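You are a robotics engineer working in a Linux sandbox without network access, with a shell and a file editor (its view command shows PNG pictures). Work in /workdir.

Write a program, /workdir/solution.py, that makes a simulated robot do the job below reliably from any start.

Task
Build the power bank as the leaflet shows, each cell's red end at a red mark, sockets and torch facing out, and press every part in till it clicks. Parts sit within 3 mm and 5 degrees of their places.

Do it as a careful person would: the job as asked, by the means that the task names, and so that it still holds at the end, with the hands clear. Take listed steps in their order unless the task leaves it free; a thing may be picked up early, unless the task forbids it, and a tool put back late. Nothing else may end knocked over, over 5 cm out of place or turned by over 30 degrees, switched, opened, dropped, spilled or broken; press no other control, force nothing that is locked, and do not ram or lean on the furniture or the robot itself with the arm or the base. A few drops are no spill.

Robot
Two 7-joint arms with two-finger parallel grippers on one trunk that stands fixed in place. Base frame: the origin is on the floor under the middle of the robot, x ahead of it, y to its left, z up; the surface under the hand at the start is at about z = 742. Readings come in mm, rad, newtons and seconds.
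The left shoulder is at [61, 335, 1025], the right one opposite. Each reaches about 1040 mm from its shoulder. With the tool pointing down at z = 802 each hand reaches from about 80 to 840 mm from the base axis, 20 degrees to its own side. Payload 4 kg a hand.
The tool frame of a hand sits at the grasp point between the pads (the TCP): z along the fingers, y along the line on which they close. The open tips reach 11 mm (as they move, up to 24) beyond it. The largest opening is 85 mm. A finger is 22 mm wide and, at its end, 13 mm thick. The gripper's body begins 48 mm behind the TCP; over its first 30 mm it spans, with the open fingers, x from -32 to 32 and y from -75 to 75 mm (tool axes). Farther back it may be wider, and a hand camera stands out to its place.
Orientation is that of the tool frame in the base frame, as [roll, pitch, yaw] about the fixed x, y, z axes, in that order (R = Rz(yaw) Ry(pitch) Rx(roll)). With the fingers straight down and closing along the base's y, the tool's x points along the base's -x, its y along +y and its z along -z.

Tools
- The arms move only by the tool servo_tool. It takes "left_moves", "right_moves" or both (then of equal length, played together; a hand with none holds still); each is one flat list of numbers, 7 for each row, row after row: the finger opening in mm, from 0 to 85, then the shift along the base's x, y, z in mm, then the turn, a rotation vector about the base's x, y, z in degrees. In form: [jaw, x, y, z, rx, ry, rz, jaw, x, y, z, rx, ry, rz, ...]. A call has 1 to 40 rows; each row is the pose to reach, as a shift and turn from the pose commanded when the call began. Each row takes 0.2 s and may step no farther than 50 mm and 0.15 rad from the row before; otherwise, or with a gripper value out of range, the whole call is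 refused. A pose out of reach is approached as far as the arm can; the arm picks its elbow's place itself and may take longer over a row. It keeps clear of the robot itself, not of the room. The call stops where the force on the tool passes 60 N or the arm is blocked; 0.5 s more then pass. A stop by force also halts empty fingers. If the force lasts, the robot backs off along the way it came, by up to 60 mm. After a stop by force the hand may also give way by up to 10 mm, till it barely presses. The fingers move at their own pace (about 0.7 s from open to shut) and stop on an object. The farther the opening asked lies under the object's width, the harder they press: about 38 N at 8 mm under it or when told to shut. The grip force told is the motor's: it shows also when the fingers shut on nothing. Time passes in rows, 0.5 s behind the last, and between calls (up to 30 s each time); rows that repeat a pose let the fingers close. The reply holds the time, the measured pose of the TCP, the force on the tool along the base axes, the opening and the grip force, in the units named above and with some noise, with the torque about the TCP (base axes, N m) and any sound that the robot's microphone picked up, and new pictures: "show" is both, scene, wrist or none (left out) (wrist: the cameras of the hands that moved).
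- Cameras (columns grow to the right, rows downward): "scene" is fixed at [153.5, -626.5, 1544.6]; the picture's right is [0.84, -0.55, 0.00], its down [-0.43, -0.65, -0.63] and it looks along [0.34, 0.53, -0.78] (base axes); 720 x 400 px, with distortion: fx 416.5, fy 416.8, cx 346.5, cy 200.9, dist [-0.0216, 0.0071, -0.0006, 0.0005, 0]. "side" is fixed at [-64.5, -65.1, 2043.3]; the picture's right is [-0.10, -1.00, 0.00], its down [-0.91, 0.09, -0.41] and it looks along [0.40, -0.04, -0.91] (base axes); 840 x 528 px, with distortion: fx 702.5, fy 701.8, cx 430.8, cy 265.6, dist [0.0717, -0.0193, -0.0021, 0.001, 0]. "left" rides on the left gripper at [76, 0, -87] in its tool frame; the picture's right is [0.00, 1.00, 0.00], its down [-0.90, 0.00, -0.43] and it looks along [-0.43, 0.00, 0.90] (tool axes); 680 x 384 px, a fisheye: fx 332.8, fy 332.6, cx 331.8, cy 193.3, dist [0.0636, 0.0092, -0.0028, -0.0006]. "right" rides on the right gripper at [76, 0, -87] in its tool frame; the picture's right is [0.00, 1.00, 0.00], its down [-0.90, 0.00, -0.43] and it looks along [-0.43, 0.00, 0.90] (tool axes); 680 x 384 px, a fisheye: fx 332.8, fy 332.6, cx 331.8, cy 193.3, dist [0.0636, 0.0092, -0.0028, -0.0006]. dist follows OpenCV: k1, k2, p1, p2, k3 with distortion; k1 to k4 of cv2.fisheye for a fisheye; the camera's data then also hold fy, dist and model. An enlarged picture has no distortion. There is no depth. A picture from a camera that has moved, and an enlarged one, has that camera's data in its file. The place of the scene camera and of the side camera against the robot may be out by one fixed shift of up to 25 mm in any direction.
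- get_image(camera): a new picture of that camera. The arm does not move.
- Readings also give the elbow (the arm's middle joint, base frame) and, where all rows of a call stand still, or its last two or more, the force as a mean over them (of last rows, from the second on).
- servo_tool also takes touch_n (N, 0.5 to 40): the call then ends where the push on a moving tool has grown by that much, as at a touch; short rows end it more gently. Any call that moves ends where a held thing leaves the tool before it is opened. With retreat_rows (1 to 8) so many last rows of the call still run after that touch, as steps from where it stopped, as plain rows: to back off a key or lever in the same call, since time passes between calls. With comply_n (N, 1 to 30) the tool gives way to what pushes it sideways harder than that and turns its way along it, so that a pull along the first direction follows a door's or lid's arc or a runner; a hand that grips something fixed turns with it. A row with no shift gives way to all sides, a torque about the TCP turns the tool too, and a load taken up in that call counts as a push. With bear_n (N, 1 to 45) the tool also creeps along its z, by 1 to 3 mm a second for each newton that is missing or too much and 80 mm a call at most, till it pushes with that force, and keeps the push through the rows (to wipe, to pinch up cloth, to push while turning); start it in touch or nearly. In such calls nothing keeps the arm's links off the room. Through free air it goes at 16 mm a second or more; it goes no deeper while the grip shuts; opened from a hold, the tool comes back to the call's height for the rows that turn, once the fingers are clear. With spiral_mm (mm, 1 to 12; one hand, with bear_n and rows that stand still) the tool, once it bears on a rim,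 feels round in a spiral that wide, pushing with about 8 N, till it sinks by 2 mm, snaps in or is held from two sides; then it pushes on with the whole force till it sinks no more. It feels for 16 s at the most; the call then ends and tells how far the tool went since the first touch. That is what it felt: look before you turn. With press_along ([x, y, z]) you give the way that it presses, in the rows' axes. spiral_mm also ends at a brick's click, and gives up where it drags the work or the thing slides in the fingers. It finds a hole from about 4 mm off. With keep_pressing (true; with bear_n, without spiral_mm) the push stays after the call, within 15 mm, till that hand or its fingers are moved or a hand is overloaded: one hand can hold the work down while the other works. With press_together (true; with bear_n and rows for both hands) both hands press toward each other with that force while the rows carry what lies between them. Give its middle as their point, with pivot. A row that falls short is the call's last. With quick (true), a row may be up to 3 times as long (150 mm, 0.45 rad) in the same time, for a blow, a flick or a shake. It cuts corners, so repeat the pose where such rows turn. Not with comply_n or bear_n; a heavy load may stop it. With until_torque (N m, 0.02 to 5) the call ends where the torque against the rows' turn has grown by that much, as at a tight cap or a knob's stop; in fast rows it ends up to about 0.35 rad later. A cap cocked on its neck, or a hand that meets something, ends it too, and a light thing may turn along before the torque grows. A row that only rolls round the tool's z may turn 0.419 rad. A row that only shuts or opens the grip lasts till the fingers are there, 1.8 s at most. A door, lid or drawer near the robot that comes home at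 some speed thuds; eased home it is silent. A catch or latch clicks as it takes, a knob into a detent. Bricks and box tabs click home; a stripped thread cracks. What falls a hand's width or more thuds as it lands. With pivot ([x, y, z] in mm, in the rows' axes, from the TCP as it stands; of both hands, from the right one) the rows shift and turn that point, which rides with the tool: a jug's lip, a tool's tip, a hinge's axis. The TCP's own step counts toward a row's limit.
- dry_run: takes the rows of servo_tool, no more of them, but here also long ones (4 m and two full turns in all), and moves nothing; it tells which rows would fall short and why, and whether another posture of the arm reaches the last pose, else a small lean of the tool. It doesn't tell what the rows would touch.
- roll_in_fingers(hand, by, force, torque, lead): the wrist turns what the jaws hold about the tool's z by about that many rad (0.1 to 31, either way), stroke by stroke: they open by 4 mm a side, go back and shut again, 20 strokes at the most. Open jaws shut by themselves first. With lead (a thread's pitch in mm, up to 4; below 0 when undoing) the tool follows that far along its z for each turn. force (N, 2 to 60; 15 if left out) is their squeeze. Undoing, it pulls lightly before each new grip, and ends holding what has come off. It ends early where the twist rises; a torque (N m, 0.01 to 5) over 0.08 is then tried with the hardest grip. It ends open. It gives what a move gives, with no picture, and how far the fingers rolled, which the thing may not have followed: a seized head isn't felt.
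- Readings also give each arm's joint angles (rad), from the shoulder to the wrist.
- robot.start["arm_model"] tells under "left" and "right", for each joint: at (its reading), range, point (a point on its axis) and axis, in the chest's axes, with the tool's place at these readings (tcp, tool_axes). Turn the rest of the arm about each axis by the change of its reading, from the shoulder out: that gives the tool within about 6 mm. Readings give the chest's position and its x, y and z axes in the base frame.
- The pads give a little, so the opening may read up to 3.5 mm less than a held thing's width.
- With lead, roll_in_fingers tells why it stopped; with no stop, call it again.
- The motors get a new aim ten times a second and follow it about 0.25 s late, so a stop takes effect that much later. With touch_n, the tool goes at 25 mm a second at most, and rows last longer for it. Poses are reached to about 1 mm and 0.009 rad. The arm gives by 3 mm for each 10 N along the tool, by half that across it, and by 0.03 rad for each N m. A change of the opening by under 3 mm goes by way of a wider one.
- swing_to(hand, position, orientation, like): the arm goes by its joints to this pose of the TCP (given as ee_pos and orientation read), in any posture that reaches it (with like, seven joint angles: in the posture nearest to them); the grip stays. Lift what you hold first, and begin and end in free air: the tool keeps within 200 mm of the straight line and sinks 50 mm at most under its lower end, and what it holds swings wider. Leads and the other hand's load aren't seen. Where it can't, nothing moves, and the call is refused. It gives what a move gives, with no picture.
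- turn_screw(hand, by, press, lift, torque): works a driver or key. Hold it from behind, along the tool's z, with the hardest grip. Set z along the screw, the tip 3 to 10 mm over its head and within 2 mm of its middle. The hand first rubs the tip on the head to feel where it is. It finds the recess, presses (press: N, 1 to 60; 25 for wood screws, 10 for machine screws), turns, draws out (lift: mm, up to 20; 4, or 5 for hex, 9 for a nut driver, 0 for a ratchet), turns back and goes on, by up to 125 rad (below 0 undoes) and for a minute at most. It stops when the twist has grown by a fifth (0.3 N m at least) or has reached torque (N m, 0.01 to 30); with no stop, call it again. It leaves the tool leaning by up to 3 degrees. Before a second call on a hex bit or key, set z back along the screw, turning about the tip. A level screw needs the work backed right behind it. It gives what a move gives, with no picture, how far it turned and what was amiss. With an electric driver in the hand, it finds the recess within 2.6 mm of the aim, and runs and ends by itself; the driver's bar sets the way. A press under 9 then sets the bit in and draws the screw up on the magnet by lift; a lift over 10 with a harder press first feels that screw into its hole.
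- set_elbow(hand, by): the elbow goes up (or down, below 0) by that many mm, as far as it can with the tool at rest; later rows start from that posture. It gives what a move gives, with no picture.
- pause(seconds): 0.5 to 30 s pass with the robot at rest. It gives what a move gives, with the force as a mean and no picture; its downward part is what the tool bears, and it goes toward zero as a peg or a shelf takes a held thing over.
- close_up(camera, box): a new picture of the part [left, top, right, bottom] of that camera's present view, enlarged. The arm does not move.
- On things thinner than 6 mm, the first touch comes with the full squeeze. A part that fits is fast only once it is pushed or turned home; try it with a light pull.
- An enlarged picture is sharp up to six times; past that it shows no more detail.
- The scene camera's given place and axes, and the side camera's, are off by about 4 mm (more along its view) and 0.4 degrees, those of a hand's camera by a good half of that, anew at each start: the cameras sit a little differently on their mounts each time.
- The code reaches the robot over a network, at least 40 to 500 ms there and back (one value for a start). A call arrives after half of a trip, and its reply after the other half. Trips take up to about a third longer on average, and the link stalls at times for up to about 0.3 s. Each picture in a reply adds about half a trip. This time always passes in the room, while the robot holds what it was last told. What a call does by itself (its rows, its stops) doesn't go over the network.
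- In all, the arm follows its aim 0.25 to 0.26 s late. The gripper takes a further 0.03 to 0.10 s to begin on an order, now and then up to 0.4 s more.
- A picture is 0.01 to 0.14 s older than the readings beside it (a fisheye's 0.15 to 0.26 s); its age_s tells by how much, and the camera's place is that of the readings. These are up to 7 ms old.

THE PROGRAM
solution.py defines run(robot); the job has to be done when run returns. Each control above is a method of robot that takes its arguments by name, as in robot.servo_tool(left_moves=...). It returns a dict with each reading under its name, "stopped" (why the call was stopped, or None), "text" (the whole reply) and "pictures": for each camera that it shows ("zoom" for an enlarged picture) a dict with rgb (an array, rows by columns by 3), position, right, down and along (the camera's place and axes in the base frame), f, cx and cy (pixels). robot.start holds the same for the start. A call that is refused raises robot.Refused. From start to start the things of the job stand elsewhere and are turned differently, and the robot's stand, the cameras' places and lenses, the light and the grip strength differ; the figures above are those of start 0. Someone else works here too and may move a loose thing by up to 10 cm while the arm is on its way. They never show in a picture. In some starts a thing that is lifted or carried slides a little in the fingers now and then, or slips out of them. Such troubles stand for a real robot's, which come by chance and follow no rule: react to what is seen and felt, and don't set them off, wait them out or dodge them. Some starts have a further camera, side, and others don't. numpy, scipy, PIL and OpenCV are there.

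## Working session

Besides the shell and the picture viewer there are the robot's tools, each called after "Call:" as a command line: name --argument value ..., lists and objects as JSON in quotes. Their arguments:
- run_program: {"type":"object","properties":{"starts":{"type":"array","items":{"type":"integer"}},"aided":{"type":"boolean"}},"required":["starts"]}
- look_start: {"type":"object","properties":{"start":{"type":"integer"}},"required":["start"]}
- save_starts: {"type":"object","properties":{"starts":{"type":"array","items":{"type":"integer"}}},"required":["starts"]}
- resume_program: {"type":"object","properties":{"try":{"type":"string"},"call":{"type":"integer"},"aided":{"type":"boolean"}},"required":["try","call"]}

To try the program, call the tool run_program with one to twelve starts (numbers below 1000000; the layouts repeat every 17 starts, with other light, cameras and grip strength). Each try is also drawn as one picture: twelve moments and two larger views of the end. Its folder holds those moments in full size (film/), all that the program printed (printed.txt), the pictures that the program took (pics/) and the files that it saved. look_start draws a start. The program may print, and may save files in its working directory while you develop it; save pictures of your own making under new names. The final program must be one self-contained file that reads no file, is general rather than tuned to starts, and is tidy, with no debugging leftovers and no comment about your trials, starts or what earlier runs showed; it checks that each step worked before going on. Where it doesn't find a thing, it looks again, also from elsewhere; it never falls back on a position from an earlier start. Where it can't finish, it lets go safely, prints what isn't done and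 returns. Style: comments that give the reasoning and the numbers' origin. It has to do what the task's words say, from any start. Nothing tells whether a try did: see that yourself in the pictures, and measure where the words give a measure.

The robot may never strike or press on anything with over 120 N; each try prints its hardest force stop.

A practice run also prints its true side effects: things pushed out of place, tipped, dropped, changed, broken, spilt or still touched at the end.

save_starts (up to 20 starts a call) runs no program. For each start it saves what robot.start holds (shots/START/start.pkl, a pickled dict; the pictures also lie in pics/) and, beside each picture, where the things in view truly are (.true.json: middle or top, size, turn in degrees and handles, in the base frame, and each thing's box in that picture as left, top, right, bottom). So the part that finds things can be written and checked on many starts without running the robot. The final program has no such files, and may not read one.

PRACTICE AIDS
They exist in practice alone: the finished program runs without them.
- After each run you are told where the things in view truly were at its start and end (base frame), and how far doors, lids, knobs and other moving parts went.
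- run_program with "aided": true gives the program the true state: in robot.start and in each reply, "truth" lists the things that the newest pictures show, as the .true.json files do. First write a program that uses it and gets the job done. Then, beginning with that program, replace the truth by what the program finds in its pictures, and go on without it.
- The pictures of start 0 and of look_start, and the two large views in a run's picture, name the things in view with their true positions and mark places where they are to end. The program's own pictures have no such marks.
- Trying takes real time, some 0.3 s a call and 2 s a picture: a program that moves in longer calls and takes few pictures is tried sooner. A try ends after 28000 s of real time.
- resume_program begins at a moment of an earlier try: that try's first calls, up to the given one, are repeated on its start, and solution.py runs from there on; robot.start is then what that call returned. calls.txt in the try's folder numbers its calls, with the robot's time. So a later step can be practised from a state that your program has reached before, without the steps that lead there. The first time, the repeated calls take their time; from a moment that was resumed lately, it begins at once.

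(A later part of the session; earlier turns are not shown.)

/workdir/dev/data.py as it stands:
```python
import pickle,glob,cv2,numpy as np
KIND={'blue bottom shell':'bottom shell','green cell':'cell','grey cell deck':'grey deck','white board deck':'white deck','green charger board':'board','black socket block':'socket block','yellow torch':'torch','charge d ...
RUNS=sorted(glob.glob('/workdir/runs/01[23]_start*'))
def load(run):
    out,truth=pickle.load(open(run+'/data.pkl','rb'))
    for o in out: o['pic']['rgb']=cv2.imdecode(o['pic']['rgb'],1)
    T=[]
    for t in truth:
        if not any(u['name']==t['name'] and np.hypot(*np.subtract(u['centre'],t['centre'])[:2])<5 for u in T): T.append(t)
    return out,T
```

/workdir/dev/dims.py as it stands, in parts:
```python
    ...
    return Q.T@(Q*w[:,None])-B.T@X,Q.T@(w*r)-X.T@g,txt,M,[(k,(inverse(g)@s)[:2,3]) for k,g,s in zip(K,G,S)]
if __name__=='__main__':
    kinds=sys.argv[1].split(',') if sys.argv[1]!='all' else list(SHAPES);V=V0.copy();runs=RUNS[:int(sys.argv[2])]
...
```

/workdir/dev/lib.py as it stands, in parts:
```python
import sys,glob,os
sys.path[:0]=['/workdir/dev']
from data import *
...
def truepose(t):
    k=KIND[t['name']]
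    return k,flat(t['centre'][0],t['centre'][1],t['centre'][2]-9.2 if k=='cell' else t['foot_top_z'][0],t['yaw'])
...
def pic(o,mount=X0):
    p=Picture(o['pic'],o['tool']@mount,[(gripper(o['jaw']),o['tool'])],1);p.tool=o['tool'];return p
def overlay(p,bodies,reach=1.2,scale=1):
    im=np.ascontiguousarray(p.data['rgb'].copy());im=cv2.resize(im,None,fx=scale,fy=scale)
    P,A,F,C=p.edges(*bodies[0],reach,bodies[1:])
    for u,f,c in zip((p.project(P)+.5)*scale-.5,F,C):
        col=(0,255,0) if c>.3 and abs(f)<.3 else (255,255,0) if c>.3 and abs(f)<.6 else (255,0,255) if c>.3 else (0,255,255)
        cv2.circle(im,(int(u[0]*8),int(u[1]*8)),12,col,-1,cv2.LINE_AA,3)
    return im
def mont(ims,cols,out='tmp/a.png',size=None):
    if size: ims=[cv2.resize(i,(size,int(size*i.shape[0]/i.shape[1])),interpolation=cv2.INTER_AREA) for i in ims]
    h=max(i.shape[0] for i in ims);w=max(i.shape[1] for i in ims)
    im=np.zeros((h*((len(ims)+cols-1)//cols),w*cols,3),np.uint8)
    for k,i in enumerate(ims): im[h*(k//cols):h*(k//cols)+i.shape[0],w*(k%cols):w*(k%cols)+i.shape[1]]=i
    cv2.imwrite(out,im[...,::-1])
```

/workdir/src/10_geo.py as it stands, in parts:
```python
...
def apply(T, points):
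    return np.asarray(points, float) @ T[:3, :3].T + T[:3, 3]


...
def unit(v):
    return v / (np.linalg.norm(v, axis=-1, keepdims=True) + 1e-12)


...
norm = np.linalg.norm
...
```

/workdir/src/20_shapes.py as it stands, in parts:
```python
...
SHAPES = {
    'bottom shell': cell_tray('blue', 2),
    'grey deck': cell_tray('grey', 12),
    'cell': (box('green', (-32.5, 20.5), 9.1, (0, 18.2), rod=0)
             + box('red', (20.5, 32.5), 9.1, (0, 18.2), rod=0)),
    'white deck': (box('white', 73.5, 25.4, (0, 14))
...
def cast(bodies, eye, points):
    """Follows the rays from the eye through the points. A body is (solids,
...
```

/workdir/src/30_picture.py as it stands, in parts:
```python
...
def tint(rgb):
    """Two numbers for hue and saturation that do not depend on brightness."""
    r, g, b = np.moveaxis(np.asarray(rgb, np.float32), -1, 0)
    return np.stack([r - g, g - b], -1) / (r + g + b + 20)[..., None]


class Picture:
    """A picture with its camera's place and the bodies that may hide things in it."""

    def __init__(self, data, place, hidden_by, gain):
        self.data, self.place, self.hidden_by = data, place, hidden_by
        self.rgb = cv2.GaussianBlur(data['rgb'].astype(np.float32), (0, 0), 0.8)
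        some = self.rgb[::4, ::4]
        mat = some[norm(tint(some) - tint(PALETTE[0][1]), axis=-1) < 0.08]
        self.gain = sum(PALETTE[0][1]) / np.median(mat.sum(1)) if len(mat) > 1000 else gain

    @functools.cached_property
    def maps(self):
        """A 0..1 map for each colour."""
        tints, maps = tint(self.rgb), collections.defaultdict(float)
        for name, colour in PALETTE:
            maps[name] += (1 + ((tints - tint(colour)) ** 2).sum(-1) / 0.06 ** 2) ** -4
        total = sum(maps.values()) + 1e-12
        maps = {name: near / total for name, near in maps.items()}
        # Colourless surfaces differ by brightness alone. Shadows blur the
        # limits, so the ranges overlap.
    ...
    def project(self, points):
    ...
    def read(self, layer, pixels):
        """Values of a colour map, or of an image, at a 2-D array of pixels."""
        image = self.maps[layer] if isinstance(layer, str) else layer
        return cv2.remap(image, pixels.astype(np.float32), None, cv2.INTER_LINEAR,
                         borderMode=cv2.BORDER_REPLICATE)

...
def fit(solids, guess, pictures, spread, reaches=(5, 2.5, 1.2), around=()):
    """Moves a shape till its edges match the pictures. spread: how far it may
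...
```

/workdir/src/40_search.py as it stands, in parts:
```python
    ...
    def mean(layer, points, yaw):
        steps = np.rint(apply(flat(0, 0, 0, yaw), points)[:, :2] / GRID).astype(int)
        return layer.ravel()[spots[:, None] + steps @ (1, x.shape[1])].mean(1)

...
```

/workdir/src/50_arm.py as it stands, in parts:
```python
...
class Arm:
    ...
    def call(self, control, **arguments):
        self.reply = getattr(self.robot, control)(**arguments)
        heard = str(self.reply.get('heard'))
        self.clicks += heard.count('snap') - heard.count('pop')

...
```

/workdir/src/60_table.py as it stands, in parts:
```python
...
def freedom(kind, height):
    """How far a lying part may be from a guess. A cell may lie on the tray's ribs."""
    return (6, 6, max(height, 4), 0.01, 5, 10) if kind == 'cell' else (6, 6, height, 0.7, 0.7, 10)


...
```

```bash
cd /workdir && wc -l src/*; cat runs/015_start0/trace.txt; head -40 runs/015_start105/trace.txt; python3 - <<'E'
import pickle,numpy as np
np.set_printoptions(precision=0,suppress=True,linewidth=200)
for r in ('0','105'):
    log,_=pickle.load(open(f'runs/015_start{r}/log.pkl','rb'))
    for n,k,r in log[:7]: print(n,[a for a in k],r.get('clock'),*[(np.array(r[a+'_ee_pos']),np.degrees(r[a+'_joint angles'])) for a in ('left','right') if a+'_ee_pos' in r])
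E
```

```text
   51 src/10_geo.py
  147 src/20_shapes.py
  161 src/30_picture.py
   83 src/40_search.py
  225 src/50_arm.py
  162 src/60_table.py
  416 src/70_job.py
 1245 total
[4 8]    tidy [ 18.  22.  53. 100. -19.  67. -50.] [  7.  19.  36. 100. -12.  65. -57.]
[6 22] TROUBLE in go the left arm did not reach its goal
[6 22] real 8 cpu 0
[5 16]    tidy [ -0.  18.  27. 100.  -9.  65. -60.] [ -0.  18.  27. 100.  -9.  65. -60.]
[7 31] find_stack
[14 40]    fit bottom shell m0.66 [339.47  28.47 724.01] y-98.2 t0.0 d [ -2.85  -6.86 -17.99] [ 0.    0.   -2.18] pic [13]
[14 40]    fit bottom shell m0.55 [339.55  28.43 724.24] y81.9 t0.0 d [  2.81   6.78 -17.76] [-0.    0.01 -2.14] pic [13]
[17 59]    feel 2 touch tool-goal [-0.47 -0.17 16.3 ] z 784.4 F [-0.7  0.8  0.2]
[18 61] level 743.3
[37 98] mount right [ 74.64  -1.4  -88.08] [341.55  26.85 743.3 ] y-102.5 t0.0 0.04
[37 98] find_stack
[43 116]    fit bottom shell m0.39 [309.71 -38.9  743.28] y-97.6 t0.0 d [ 0.87 -2.17 -0.02] [-0.    0.    2.45] pic [42]
[43 116]    fit bottom shell m0.43 [308.06 -38.72 744.1 ] y80.7 t0.0 d [-0.98  3.82  0.8 ] [0.   0.   0.72] pic [42]
[48 123]    fit bottom shell m0.64 [297.01 -22.92 714.81] y-99.2 t0.0 d [-12.25 -17.38 -28.49] [0.01 0.   0.82] pic [47]
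[48 123]    fit bottom shell m0.52 [305.32 -31.58 736.32] y80.8 t0.0 d [ 5.16  7.69 -6.98] [-0.    0.01  0.81] pic [47]
[51 144]    feel 2 touch tool-goal [0.19 0.02 8.7 ] z 778.1 F [-0.1 -0.3  0.7]
[52 145] level 737.0
[71 182] mount right [ 74.83   1.28 -79.47] [292.94 -25.42 737.  ] y-100.0 t0.0 0.06
[71 182] find_stack
[77 201]    fit bottom shell m0.39 [309.82 -39.18 743.2 ] y-97.4 t0.0 d [1.26 2.07 6.2 ] [-0.    0.    2.56] pic [76]
[77 201]    fit bottom shell m0.42 [308.07 -38.95 744.02] y80.7 t0.0 d [-1.34 -0.31  7.02] [-0.    0.    0.74] pic [76]
[82 208]    fit bottom shell m0.42 [307.59  -8.01 733.84] y80.8 t0.0 d [ 0.57 11.13 -3.16] [0.   0.   8.83] pic [81]
[82 208]    fit bottom shell m0.50 [300.08   1.39 714.57] y-99.1 t0.0 d [ -7.2  -21.18 -22.43] [0.01 0.01 8.86] pic [81]
[84 210]    fit bottom shell m0.03 [ 620.34 -263.43  732.93] y-173.7 t0.0 d [-1.99  1.89 -4.07] [ 0.   -0.   -5.67] pic [83]
[84 210]    fit bottom shell m0.03 [ 620.   -264.12  727.63] y11.9 t0.0 d [ 1.51 -2.49 -9.37] [-0.    0.   -0.12] pic [83]
[89 217]    fit bottom shell m0.02 [ 621.04 -255.62  730.75] y-170.5 t0.0 d [-3.05  0.26 -6.25] [ 0.   -0.   -2.48] pic [88]
[89 217]    fit bottom shell m0.02 [ 618.59 -256.05  732.53] y14.4 t0.0 d [ 0.57 -0.17 -4.47] [ 0.   -0.    2.41] pic [88]
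[98 232]    fit bottom shell m0.48 [309.77 -22.64 725.59] y80.7 t0.0 d [ -7.2    4.63 -11.41] [-0.    0.    4.75] pic [97]
[98 232]    fit bottom shell m0.39 [310.25 -19.45 725.52] y-99.3 t0.0 d [  3.99  -4.93 -11.48] [ 0.   -0.    4.74] pic [97]
[103 239]    fit bottom shell m0.44 [307.59 -31.64 715.72] y80.8 t0.0 d [-14.07   9.29 -21.28] [ 0.   -0.03  4.79] pic [102]
[103 239]    fit bottom shell m0.32 [315.03 -10.85 735.14] y-99.2 t0.0 d [-7.9  -7.09 -1.86] [ 0.   -0.01  4.8 ] pic [102]
[115 258]    fit bottom shell m0.51 [311.07 -39.07 743.06] y-98.2 t0.0 d [0.78 1.22 6.06] [-0.    0.01  1.77] pic [114]
[115 258]    fit bottom shell m0.55 [306.16 -39.1  728.38] y80.7 t0.0 d [-1.66  3.61 -8.62] [-0.   -0.    0.72] pic [114]
[120 265]    fit bottom shell m0.67 [305.32 -26.29 725.02] y-99.2 t0.0 d [ -4.81  -5.6  -11.98] [0.  0.  0.8] pic [119]
[120 265]    fit bottom shell m0.55 [305.33 -26.29 725.07] y80.8 t0.0 d [  4.81   5.59 -11.93] [-0.  -0.   0.8] pic [119]
[123 284]    feel 2 touch tool-goal [ 0.68  0.69 16.4 ] z 779.5 F [ 0.6 -0.1 -0.1]
[124 285] level 738.4
[143 322] mount right [ 77.78  -0.47 -82.58] [302.11 -26.71 738.4 ] y-99.3 t0.0 0.01
[143 322] find_stack
[149 341]    fit bottom shell m0.39 [309.99 -39.12 743.29] y-97.6 t0.0 d [0.47 0.08 4.89] [-0.    0.    2.44] pic [148]
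[149 341]    fit bottom shell m0.43 [308.29 -38.93 744.21] y80.8 t0.0 d [-0.58  1.64  5.81] [ 0.   -0.    0.77] pic [148]
[154 348]    fit bottom shell m0.62 [296.42 -21.82 714.49] y-99.2 t0.0 d [ -9.29 -17.45 -23.91] [0.01 0.01 0.76] pic [153]
[154 348]    fit bottom shell m0.53 [305.37 -31.18 736.84] y80.7 t0.0 d [ 1.62  7.02 -1.56] [-0.    0.    0.74] pic [153]
servo_tool ['right_moves'] 5.1 (array([ 539.,   71., 1052.]), array([ 16.,  35., -25.,  59.,  14.,  88., 142.])) (array([ 440., -471.,  980.]), array([ 18.,  22.,  53., 100., -19.,  67., -50.]))
set_elbow ['hand', 'by'] 6.3 (array([ 539.,   71., 1052.]), array([ 16.,  35., -25.,  59.,  14.,  88., 142.])) (array([ 440., -471.,  981.]), array([ 14.,  21.,  48., 100., -17.,  66., -52.]))
set_elbow ['hand', 'by'] 7.6 (array([ 539.,   71., 1052.]), array([ 16.,  35., -25.,  59.,  14.,  88., 142.])) (array([ 440., -471.,  981.]), array([  6.,  19.,  36., 100., -12.,  65., -57.]))
set_elbow ['hand', 'by'] 8.5 (array([ 539.,   71., 1052.]), array([ 16.,  35., -25.,  59.,  14.,  88., 142.])) (array([ 440., -471.,  980.]), array([  7.,  19.,  36., 100., -12.,  65., -57.]))
servo_tool ['left_moves'] 17.2 (array([460., 390., 994.]), array([  7.,  16.,  20.,  98.,  -6.,  67., -19.])) (array([ 440., -471.,  981.]), array([  7.,  19.,  36., 100., -12.,  65., -57.]))
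servo_tool ['left_moves'] 21.5 (array([446., 459., 979.]), array([ 10.,  19.,  35.,  99.,  -8.,  65., -60.])) (array([ 440., -471.,  980.]), array([  7.,  19.,  36., 100., -12.,  65., -57.]))
servo_tool ['right_moves'] 8.8 (array([ 462.,  286., 1081.]), array([135., -44.,  79.,  87.,  44., 100., 129.])) (array([ 459., -398.,  985.]), array([  1.,  17.,  14.,  99.,  -4.,  65., -20.]))
servo_tool ['right_moves'] 13.1 (array([ 462.,  286., 1081.]), array([135., -44.,  79.,  87.,  44., 100., 129.])) (array([ 440., -470.,  980.]), array([ -0.,  18.,  27., 100.,  -9.,  65., -60.]))
set_elbow ['hand', 'by'] 14.1 (array([ 462.,  286., 1081.]), array([135., -44.,  79.,  87.,  44., 100., 129.])) (array([ 440., -470.,  980.]), array([ -0.,  18.,  27., 100.,  -9.,  65., -60.]))
set_elbow ['hand', 'by'] 15.1 (array([ 462.,  286., 1081.]), array([135., -44.,  79.,  87.,  44., 100., 129.])) (array([ 440., -470.,  980.]), array([ -0.,  18.,  27., 100.,  -9.,  65., -60.]))
set_elbow ['hand', 'by'] 16.1 (array([ 462.,  286., 1081.]), array([135., -44.,  79.,  87.,  44., 100., 129.])) (array([ 440., -470.,  980.]), array([ -0.,  18.,  27., 100.,  -9.,  65., -60.]))
swing_to ['hand', 'position', 'like', 'orientation'] 27.9 (array([ 520.,  335., 1000.]), array([  0.,  23.,   1.,  87.,  -0.,  71., -89.])) (array([ 440., -470.,  980.]), array([  0.,  18.,  27., 100.,  -9.,  65., -60.]))
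servo_tool ['left_moves'] 30.6 (array([442., 470., 979.]), array([-16.,  17.,   6.,  99.,  -2.,  64., -67.])) (array([ 440., -470.,  980.]), array([  0.,  18.,  27., 100.,  -9.,  65., -60.]))
```

```bash
cd /workdir && ls runs/015_start105/pics | head -20; cat runs/015_start0/calls.txt | cut -c1-200; python3 - <<'E'
import pickle,numpy as np
np.set_printoptions(precision=1,suppress=True,linewidth=200)
log,_=pickle.load(open(f'runs/015_start0/log.pkl','rb'))
for n,k,r in log[4:]: print({a:b for a,b in r.items() if 'left' in a or a=='stopped'}); print(np.reshape(k['left_moves'],(-1,7))[-6:],len(k['left_moves'])/7)
E
cat > dev/show.py <<'E'
"""show.py run call [call...] : overlays of the fits that used these pictures"""
import sys;sys.path[:0]=['/workdir/dev']
from lib import *
def picfile(run,call):
    return sorted(glob.glob(f'{run}/pics/{call:03d}_*.png'))[0]
def getfit(run,f,i=0):
    d,place,hid,gain=f['pics'][i];d=dict(d);d['rgb']=cv2.imread(picfile(run,d['call']))[...,::-1].copy()
    hid=[(SHAPES[f['name']] if f['name'] in SHAPES and len(s)==len(SHAPES[f['name']]) and s[0][0]!='hand' else s,T) for s,T in hid]
    return Picture(d,place,hid,gain)
def fits(run): return pickle.load(open(run+'/log.pkl','rb'))[1]
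if __name__=='__main__':
    ims=[]
    for a in sys.argv[1:]:
        if not a[0].isdigit() or '_' in a: run=glob.glob('/workdir/runs/'+a)[0];F=fits(run);continue
        c,_,j=a.partition('.');c=int(c);fs=[f for f in F if f['pics'][0][0]['call']==c]
        if not fs: ims.append(cv2.imread(picfile(run,c))[...,::-1]);continue
        f=fs[int(j)] if j else max(fs,key=lambda f:f['m']);p=getfit(run,f);s=SHAPES.get(f['name'],f['solids'])
        im=overlay(p,[(s,f['T']),*f['around']]);cv2.putText(im,f"{a} {f['name']} {f['m']:.2f}",(5,22),0,.7,(255,255,255),2);ims.append(im)
    mont(ims,min(len(ims),3 if len(ims)>4 else 2),size=680 if len(ims)<=2 else 520 if len(ims)<=4 else 450)
E
python3 dev/show.py 015_start105 13 42.0 47 12
```

```text
000_left.json
000_left.png
000_right.json
000_right.png
000_scene.json
000_scene.png
000_side.json
000_side.png
013_right.json
013_right.png
015_right.json
015_right.png
017_zoom.json
017_zoom.png
029_zoom.json
029_zoom.png
033_zoom.json
033_zoom.png
037_zoom.json
037_zoom.png
1 5.1 s servo_tool
2 6.3 s set_elbow
3 7.6 s set_elbow
4 8.5 s set_elbow
5 17.2 s servo_tool
6 21.5 s servo_tool
{'stopped': None, 'left_ee_pos': [459.7, 390.5, 994.4], 'left_orientation': [-3.138, 0.002, 0.59], 'left_force': [-0.4, 0.1, 0.0], 'left_moment': [0.0, 0.02, -0.01], 'left_opening': 85.2, 'left_gripper_force': 0.0, 'left_joint angles': [0.12, 0.284, 0.356, 1.707, -0.105, 1.171, -0.326], 'left_elbow': [179.7, 320.8, 1429.0], "left joints allow a turn about the tool's z of": [3.665, -3.665]}
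[[  85.   -66.2  267.5  -48.5   -0.    -0.1  178. ]
 [  85.   -68.9  278.3  -50.5   -0.     0.1 -174.5]
 [  85.   -71.5  288.8  -52.4   -0.     0.1 -167.1]
 [  85.   -74.   299.   -54.2   -0.     0.1 -160. ]
 [  85.   -76.5  308.9  -56.    -0.     0.1 -153.1]
 [  85.   -78.8  318.4  -57.7   -0.     0.1 -146.4]] 40.0
{'stopped': None, 'left_ee_pos': [446.0, 458.7, 978.9], 'left_orientation': [-3.109, -0.05, 1.527], 'left_force': [9.3, -17.9, -2.0], 'left_mean force': [9.87, -18.69, -2.5], 'left_moment': [1.85, 1.09, -0.85], 'left_opening': 85.2, 'left_gripper_force': 0.0, 'left_joint angles': [0.175, 0.339, 0.616, 1.731, -0.148, 1.141, -1.051], 'left_elbow': [202.2, 311.8, 1419.6], "left joints allow a turn about the tool's z of": [4.363, -2.967]}
[[ 85.  -19.1  77.3 -14.   -0.   -0.   54.3]
 [ 85.  -19.5  79.  -14.3  -0.   -0.   55.5]
 [ 85.  -19.8  80.  -14.5  -0.   -0.   56.2]
 [ 85.  -19.9  80.3 -14.6  -0.   -0.   56.4]
 [ 85.  -19.9  80.3 -14.6  -0.   -0.   56.4]
 [ 85.  -19.9  80.3 -14.6  -0.   -0.   56.4]] 18.0Traceback (most recent call last):
  File "/workdir/dev/show.py", line 17, in <module>
    f=fs[int(j)] if j else max(fs,key=lambda f:f['m']);p=getfit(run,f);s=SHAPES.get(f['name'],f['solids'])
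                                                         ~~~~~~^^^^^^^
  File "/workdir/dev/show.py", line 7, in getfit
    d,place,hid,gain=f['pics'][i];d=dict(d);d['rgb']=cv2.imread(picfile(run,d['call']))[...,::-1].copy()
                                                                ~~~~~~~^^^^^^^^^^^^^^^
  File "/workdir/dev/show.py", line 5, in picfile
    return sorted(glob.glob(f'{run}/pics/{call:03d}_*.png'))[0]
           ~~~~~~~~~~~~~~~~~~~~~~~~~~~~~~~~~~~~~~~~~~~~~~~~~^^^
IndexError: list index out of range
```

View /workdir/tmp/a.png

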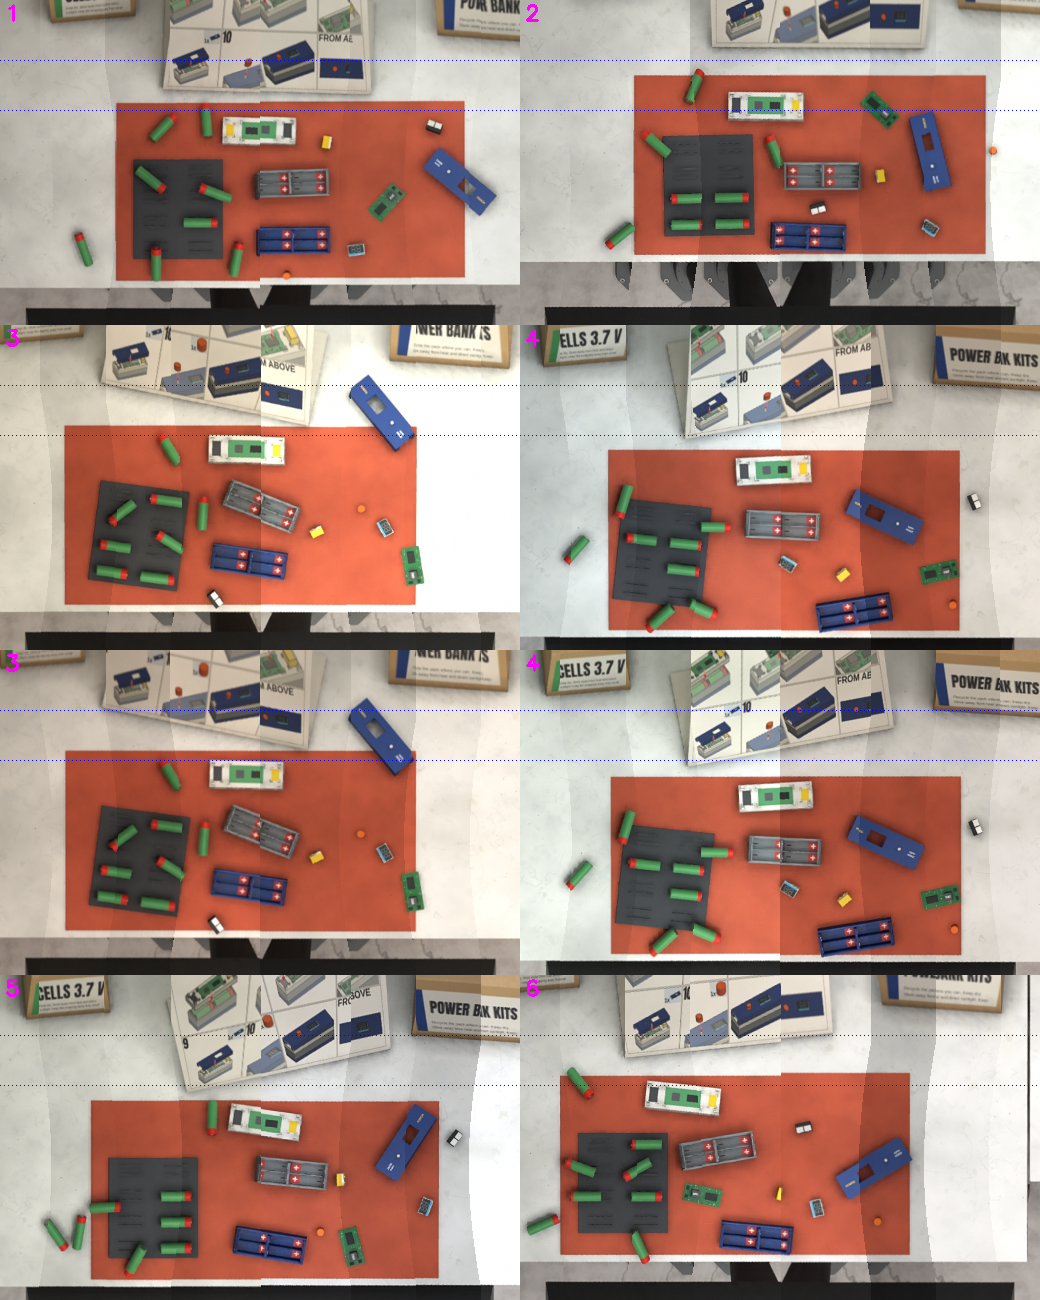

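```bash
cd /workdir && ls runs/015_start0/film; python3 - <<'E'
import cv2,glob,numpy as np
f=sorted(glob.glob('runs/015_start0/film/*'));ims=[cv2.imread(x) for x in f[-2:]]
print([i.shape for i in ims])
cv2.imwrite('tmp/a.png',np.hstack([cv2.resize(i,(700,int(700*i.shape[0]/i.shape[1]))) for i in ims[-1:]]))
ims=[cv2.imread(f'shots/{i}/pics/000_scene.png') for i in range(17) if glob.glob(f'shots/{i}/pics/000_scene.png')]
ims=[cv2.resize(i,(400,222)) for i in ims[:12]]
cv2.imwrite('tmp/b.png',np.vstack([np.hstack(ims[i:i+3]) for i in range(0,12,3)]))
E
```

```text
00_0s.png
01_0s.png
02_5s.png
03_5s.png
04_5s.png
05_5s.png
06_17s.png
07_17s.png
08_17s.png
09_17s.png
10_22s.png
11_22s.png
[(400, 640, 3), (400, 640, 3)]
```

View /workdir/runs/015_start0/film.png

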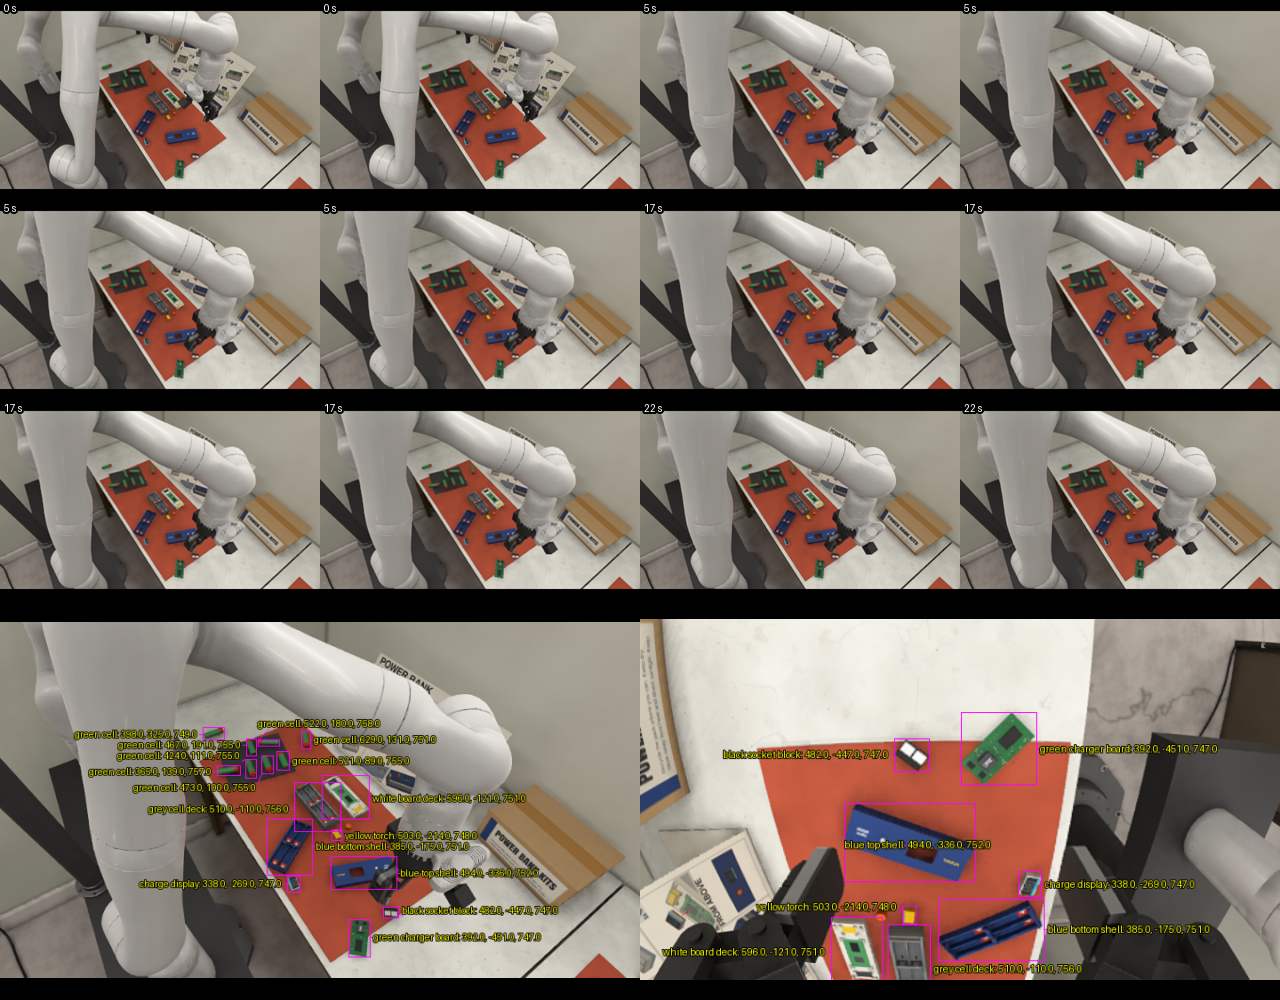

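```bash
cd /workdir && cat > tmp/b.py <<'E'
import sys;sys.path[:0]=['dev']
from lib import *
ims=[]
for i in range(17):
    s=pickle.load(open(f'shots/{i}/start.pkl','rb'));d=s['pictures'].get('side')
    if d is None: continue
    y,x=np.meshgrid(np.arange(900,-700,-4.),np.arange(1000,150,-4.));X=np.dstack([x,y,0*x+740]).reshape(-1,3)
    R=np.array([d['right'],d['down'],d['along']]);K=np.array([[d['f'],0,d['cx']],[0,d['fy'],d['cy']],[0,0,1]])
    u=cv2.projectPoints((X-d['position'])@R.T,np.zeros(3),np.zeros(3),K,np.array(d['dist']))[0].reshape(*x.shape,2).astype(np.float32)
    im=cv2.remap(d['rgb'],u,None,1)
    for yy in (500,600,700): im[::3,(900-yy)//4]=(0,0,255)
    cv2.putText(im,str(i),(5,20),0,.7,(255,0,255),2);ims.append(im)
mont(ims,3)
E
python3 tmp/b.py
```

```text
(no output)
```

View /workdir/tmp/a.png

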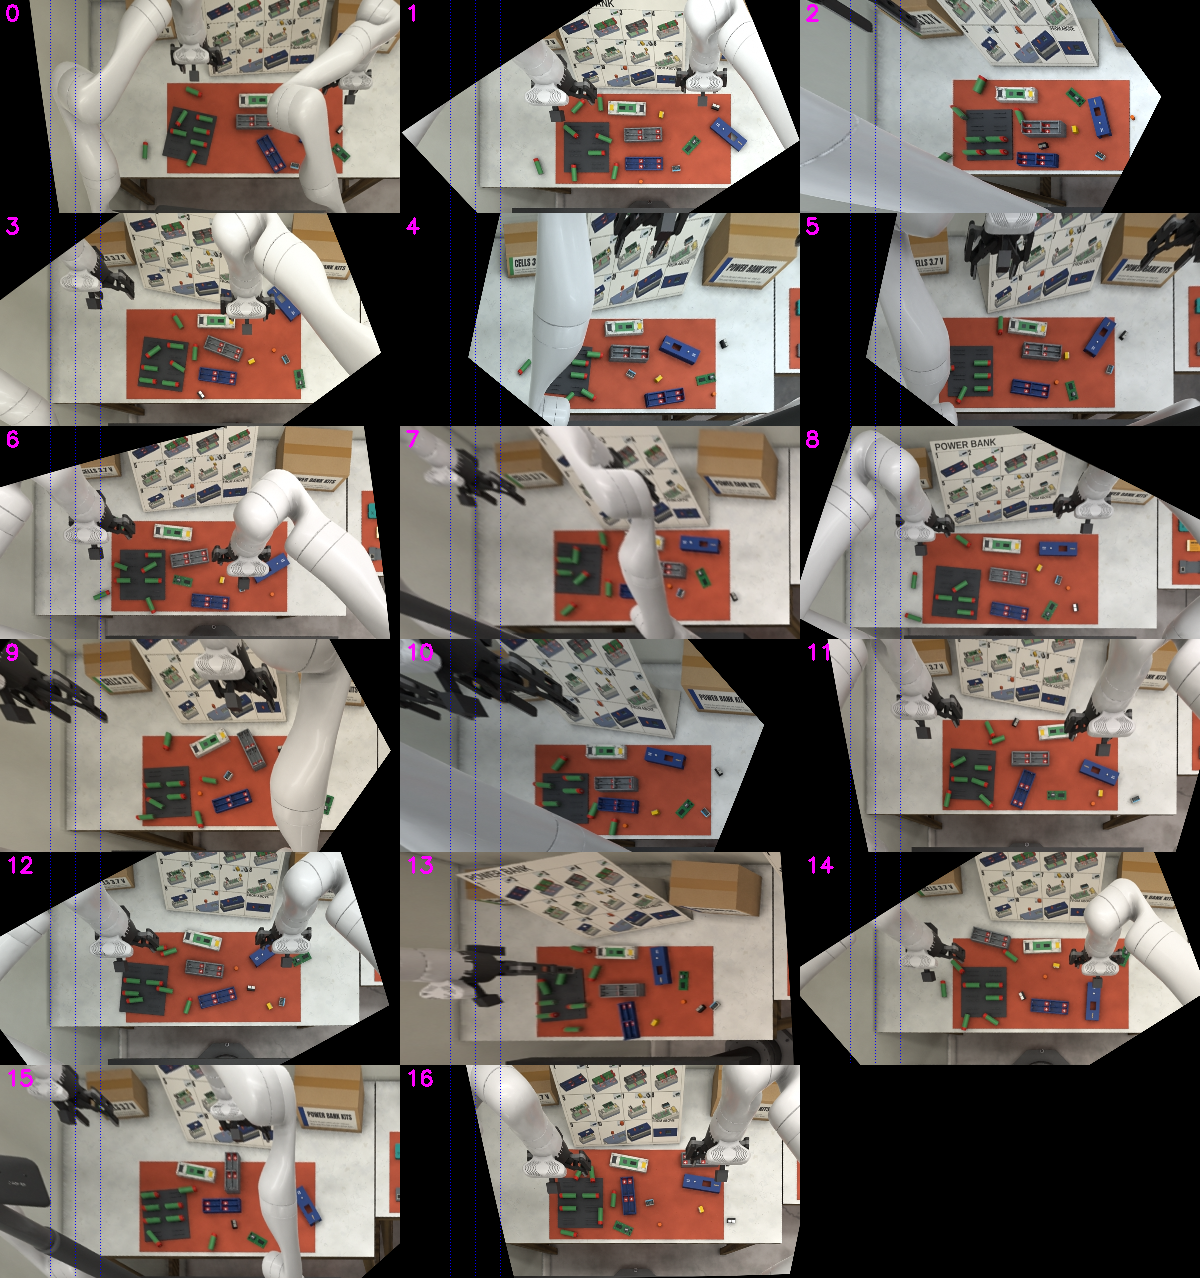

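```bash
cd /workdir && python3 - <<'E'
s=open('dev/show.py').read()
s=s.replace('''    return sorted(glob.glob(f'{run}/pics/{call:03d}_*.png'))[0]''','''    log=pickle.load(open(run+'/log.pkl','rb'))[0];k=sum(n in('get_image','close_up') for n,_,_ in log[:call])
    return sorted([f for f in glob.glob(f'{run}/pics/*.png') if '/000_' not in f],key=lambda f:int(os.path.basename(f).split('_')[0]))[k-1]''').replace("def picfile","@functools.cache\ndef picfile")
open('dev/show.py','w').write(s)
E
python3 dev/show.py 015_start105 13 42.0 47 11
```

```text
(no output)
```

View /workdir/tmp/a.png

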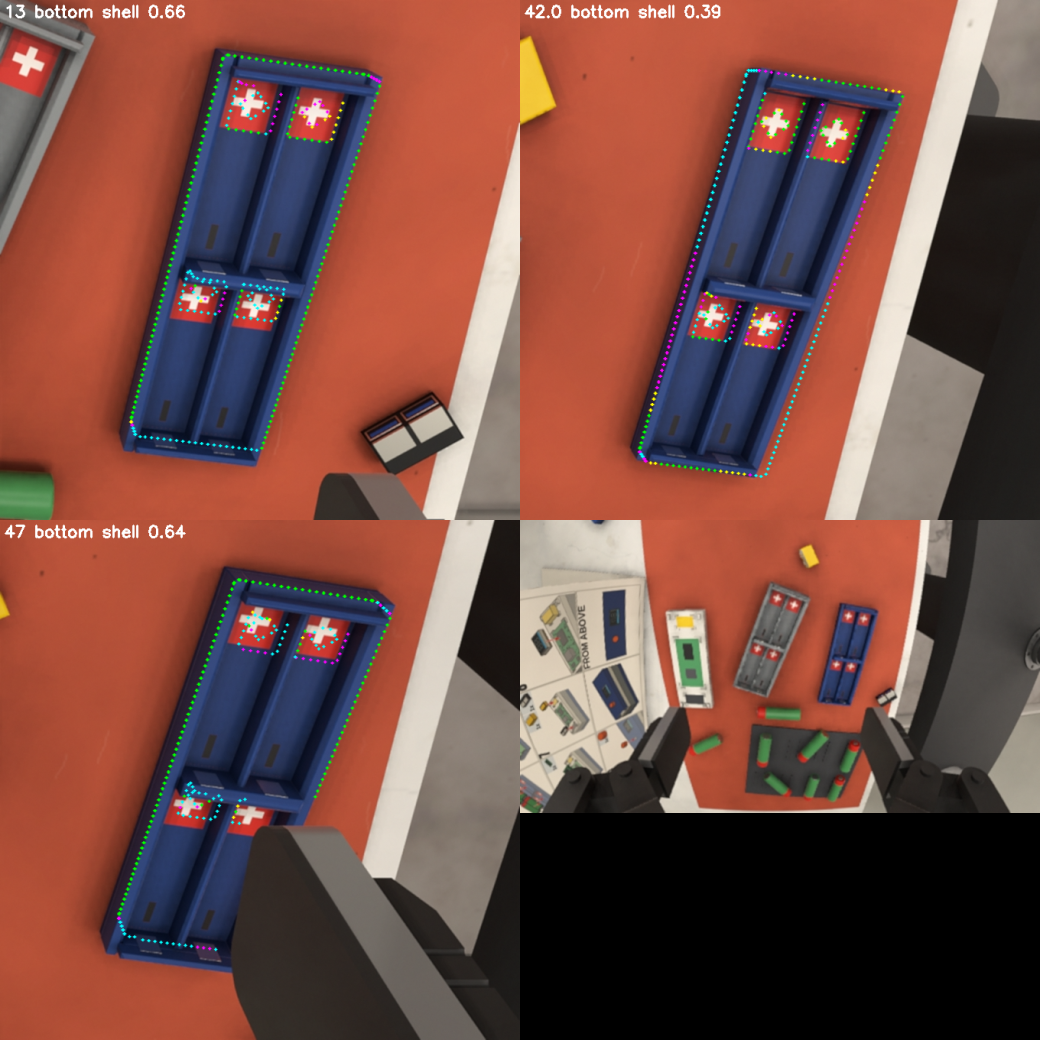

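```bash
cd /workdir && cat > dev/colours.py <<'E'
import sys;sys.path[:0]=['dev']
from lib import *
from multiprocessing import Pool
cv2.setNumThreads(1)
M=pickle.load(open('tmp/mounts.pkl','rb'))
def labels(p,solids,T,step=3):
    d=p.data;v,u=np.mgrid[0:680:step,0:680:step]
    pts=apply(p.place,np.c_[(u.ravel()-d['cx'])/d['f'],(v.ravel()-d['cy'])/d['f'],np.ones(u.size)])
    dep,col=cast([(solids,T)]+[b for b in p.hidden_by if b[0] is not solids],p.eye,pts)
    z=(p.eye+unit(pts-p.eye)*np.where(np.isfinite(dep),dep,0)[:,None])[:,2].reshape(u.shape);col=col.reshape(u.shape)
    side=np.hypot(*np.gradient(z))>.2
    out={}
    for c in np.unique(col):
        if c in('none','hand','any'): continue
        m=cv2.erode((col==c).astype(np.uint8),np.ones((3,3)))>0
        for s in (0,1):
            k=m&(side==s);x=p.rgb[v[k],u[k]];x=x[np.random.permutation(len(x))[:150]]
            out[str(c),s]=np.c_[x,np.full(len(x),p.gain)]
    return out
def one(run):
    out,T=load(run);res=[]
    for o in out:
        if not o['tag'].endswith('_z') or (run,o['side']) not in M: continue
        p=pic(o,M[run,o['side']])
        t=min(T,key=lambda t:norm(p.project(np.array(t['centre']))-340)) if o['tag']=='look_z' else [t for t in T if 'bottom' in t['name']][0]
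        k,G=truepose(t);G,m=fit(SHAPES[k],G,[p],freedom(k,.3),(2,1.2))
        if m>.7: res.append((k,labels(p,SHAPES[k],G)))
    return res
if __name__=='__main__':
    with Pool(2) as p: R=sum(p.map(one,RUNS[:10]),[])
    D={}
    for k,l in R:
        for c,x in l.items(): D.setdefault((k,*c),[]).append(x)
    pickle.dump({k:np.vstack(v) for k,v in D.items()},open('tmp/colours.pkl','wb'))
E
python3 dev/colours.py; cat > tmp/c.py <<'E'
import sys;sys.path[:0]=['dev']
from lib import *
from scipy.cluster.vq import kmeans2
D=pickle.load(open('tmp/colours.pkl','rb'))
for (k,c,s),x in sorted(D.items()):
    if len(x)<50: continue
    p=Picture.__new__(Picture);p.rgb=(x[:,:3]*x[:,3:])[None].astype(np.float32);p.gain=1
    v=p.maps[c][0];bad=p.rgb[0][v<.4];t=''
    if len(bad)>.06*len(x):
        cen,l=kmeans2(np.c_[tint(bad),.1*np.log(bad.mean(1)+5)].astype(float),3,minit='++',seed=0)
        t=' '.join(f'{np.median(bad[l==i],0).round().astype(int)}:{100*(l==i).sum()/len(x):.0f}%' for i in range(3) if (l==i).any())
    print(f'{k:13}{c:7}',['top ','side'][s],len(x),f'{v.mean():.2f}',np.median(p.rgb[0],0).round().astype(int),t)
E
python3 tmp/c.py
```

```text
board        dark    top  1500 0.95 [51 51 50] 
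board        dark    side 772 0.99 [60 60 60] 
board        green   top  1500 0.96 [ 45 102  61] 
bottom shell blue    top  18000 0.99 [48 60 97] 
bottom shell blue    side 18000 0.98 [34 48 87] 
bottom shell mark    top  18000 0.98 [165  54  50] 
bottom shell white   top  10575 0.97 [218 212 206] 
cell         green   top  4950 1.00 [ 80 150  88] 
cell         green   side 4950 1.00 [ 70 132  75] 
cell         red     top  4950 0.98 [207  52  42] 
cell         red     side 4950 0.98 [187  42  33] 
display      cyan    top  1500 1.00 [ 73 160 197] 
display      dark    top  1500 1.00 [58 58 58] 
display      metal   top  796 1.00 [203 197 187] 
display      metal   side 1461 0.97 [165 151 140] 
grey deck    grey    top  1500 0.94 [104 106 106] 
grey deck    grey    side 1500 0.93 [96 98 97] 
grey deck    mark    top  1500 0.98 [179  56  50] 
grey deck    white   top  869 0.98 [238 230 222] 
socket block black   top  1500 0.97 [50 49 47] 
socket block black   side 1030 0.66 [55 45 39] [93 93 88]:12% [80 46 39]:11% [78 48 41]:10%
socket block metal   top  1500 0.99 [184 181 169] 
top shell    blue    top  1500 0.98 [ 57  75 122] 
top shell    blue    side 186 1.00 [ 58  72 119] 
top shell    metal   top  336 1.00 [206 202 193] 
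torch        mirror  top  1500 1.00 [22 19 18] 
torch        yellow  top  1500 1.00 [223 184  40] 
torch        yellow  side 1220 0.54 [171 115  23] [167 111  26]:10% [142  85  23]:14% [164 106  28]:22%
white deck   dark    top  1500 0.97 [72 74 74] 
white deck   green   top  1500 1.00 [ 92 157 105] 
white deck   white   top  1500 0.94 [219 216 206] 
white deck   white   side 1500 0.71 [177 173 162] [123 118 107]:7% [99 96 88]:7% [122 122 113]:7%
white deck   yellow  top  1500 0.93 [235 206  73] 
```

```bash
cd /workdir && cat > tmp/c.py <<'E'
import sys;sys.path[:0]=['dev']
from show import *
run='runs/015_start105';F=fits(run)
for c,v,u0,u1 in ((13,330,205,250),(47,330,190,245),(42,330,215,260)):
    f=[f for f in F if f['pics'][0][0]['call']==c][0];p=getfit(run,f)
    print(c,p.gain,' '.join(f"{(p.rgb[v,u]*p.gain).round().astype(int)}b{p.maps['blue'][v,u]:.1f}m{p.maps['mat'][v,u]:.1f}" for u in range(u0,u1,4)))
E
python3 tmp/c.py
```

```text
13 0.95377743 [117  51  36]b0.0m1.0 [108  47  33]b0.0m1.0 [82 38 33]b0.0m1.0 [47 30 41]b0.0m0.0 [51 34 46]b0.0m0.0 [48 37 58]b0.5m0.0 [ 54  72 122]b1.0m0.0 [ 56  75 127]b1.0m0.0 [ 55  74 126]b1.0m0.0 [ 41  58 102]b1.0m0.0 [36 44 72]b1.0m0.0 [35 43 68]b1.0m0.0
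47 0.99114245 [122  52  36]b0.0m1.0 [113  48  33]b0.0m1.0 [94 41 30]b0.0m1.0 [35 21 32]b0.1m0.1 [42 30 44]b0.1m0.0 [41 30 46]b0.3m0.0 [43 31 48]b0.3m0.0 [41 32 53]b0.7m0.0 [ 46  64 111]b1.0m0.0 [ 50  70 121]b1.0m0.0 [ 50  68 119]b1.0m0.0 [38 56 99]b1.0m0.0 [18 26 51]b1.0m0.0 [13 19 41]b1.0m0.0
42 0.9139476 [114  50  36]b0.0m1.0 [100  45  33]b0.0m1.0 [52 27 32]b0.0m0.8 [39 29 44]b0.2m0.0 [39 30 45]b0.2m0.0 [42 32 51]b0.5m0.0 [ 49  62 104]b1.0m0.0 [ 60  77 124]b1.0m0.0 [ 59  76 123]b1.0m0.0 [ 41  58 103]b1.0m0.0 [48 57 84]b1.0m0.0 [50 57 86]b1.0m0.0
```

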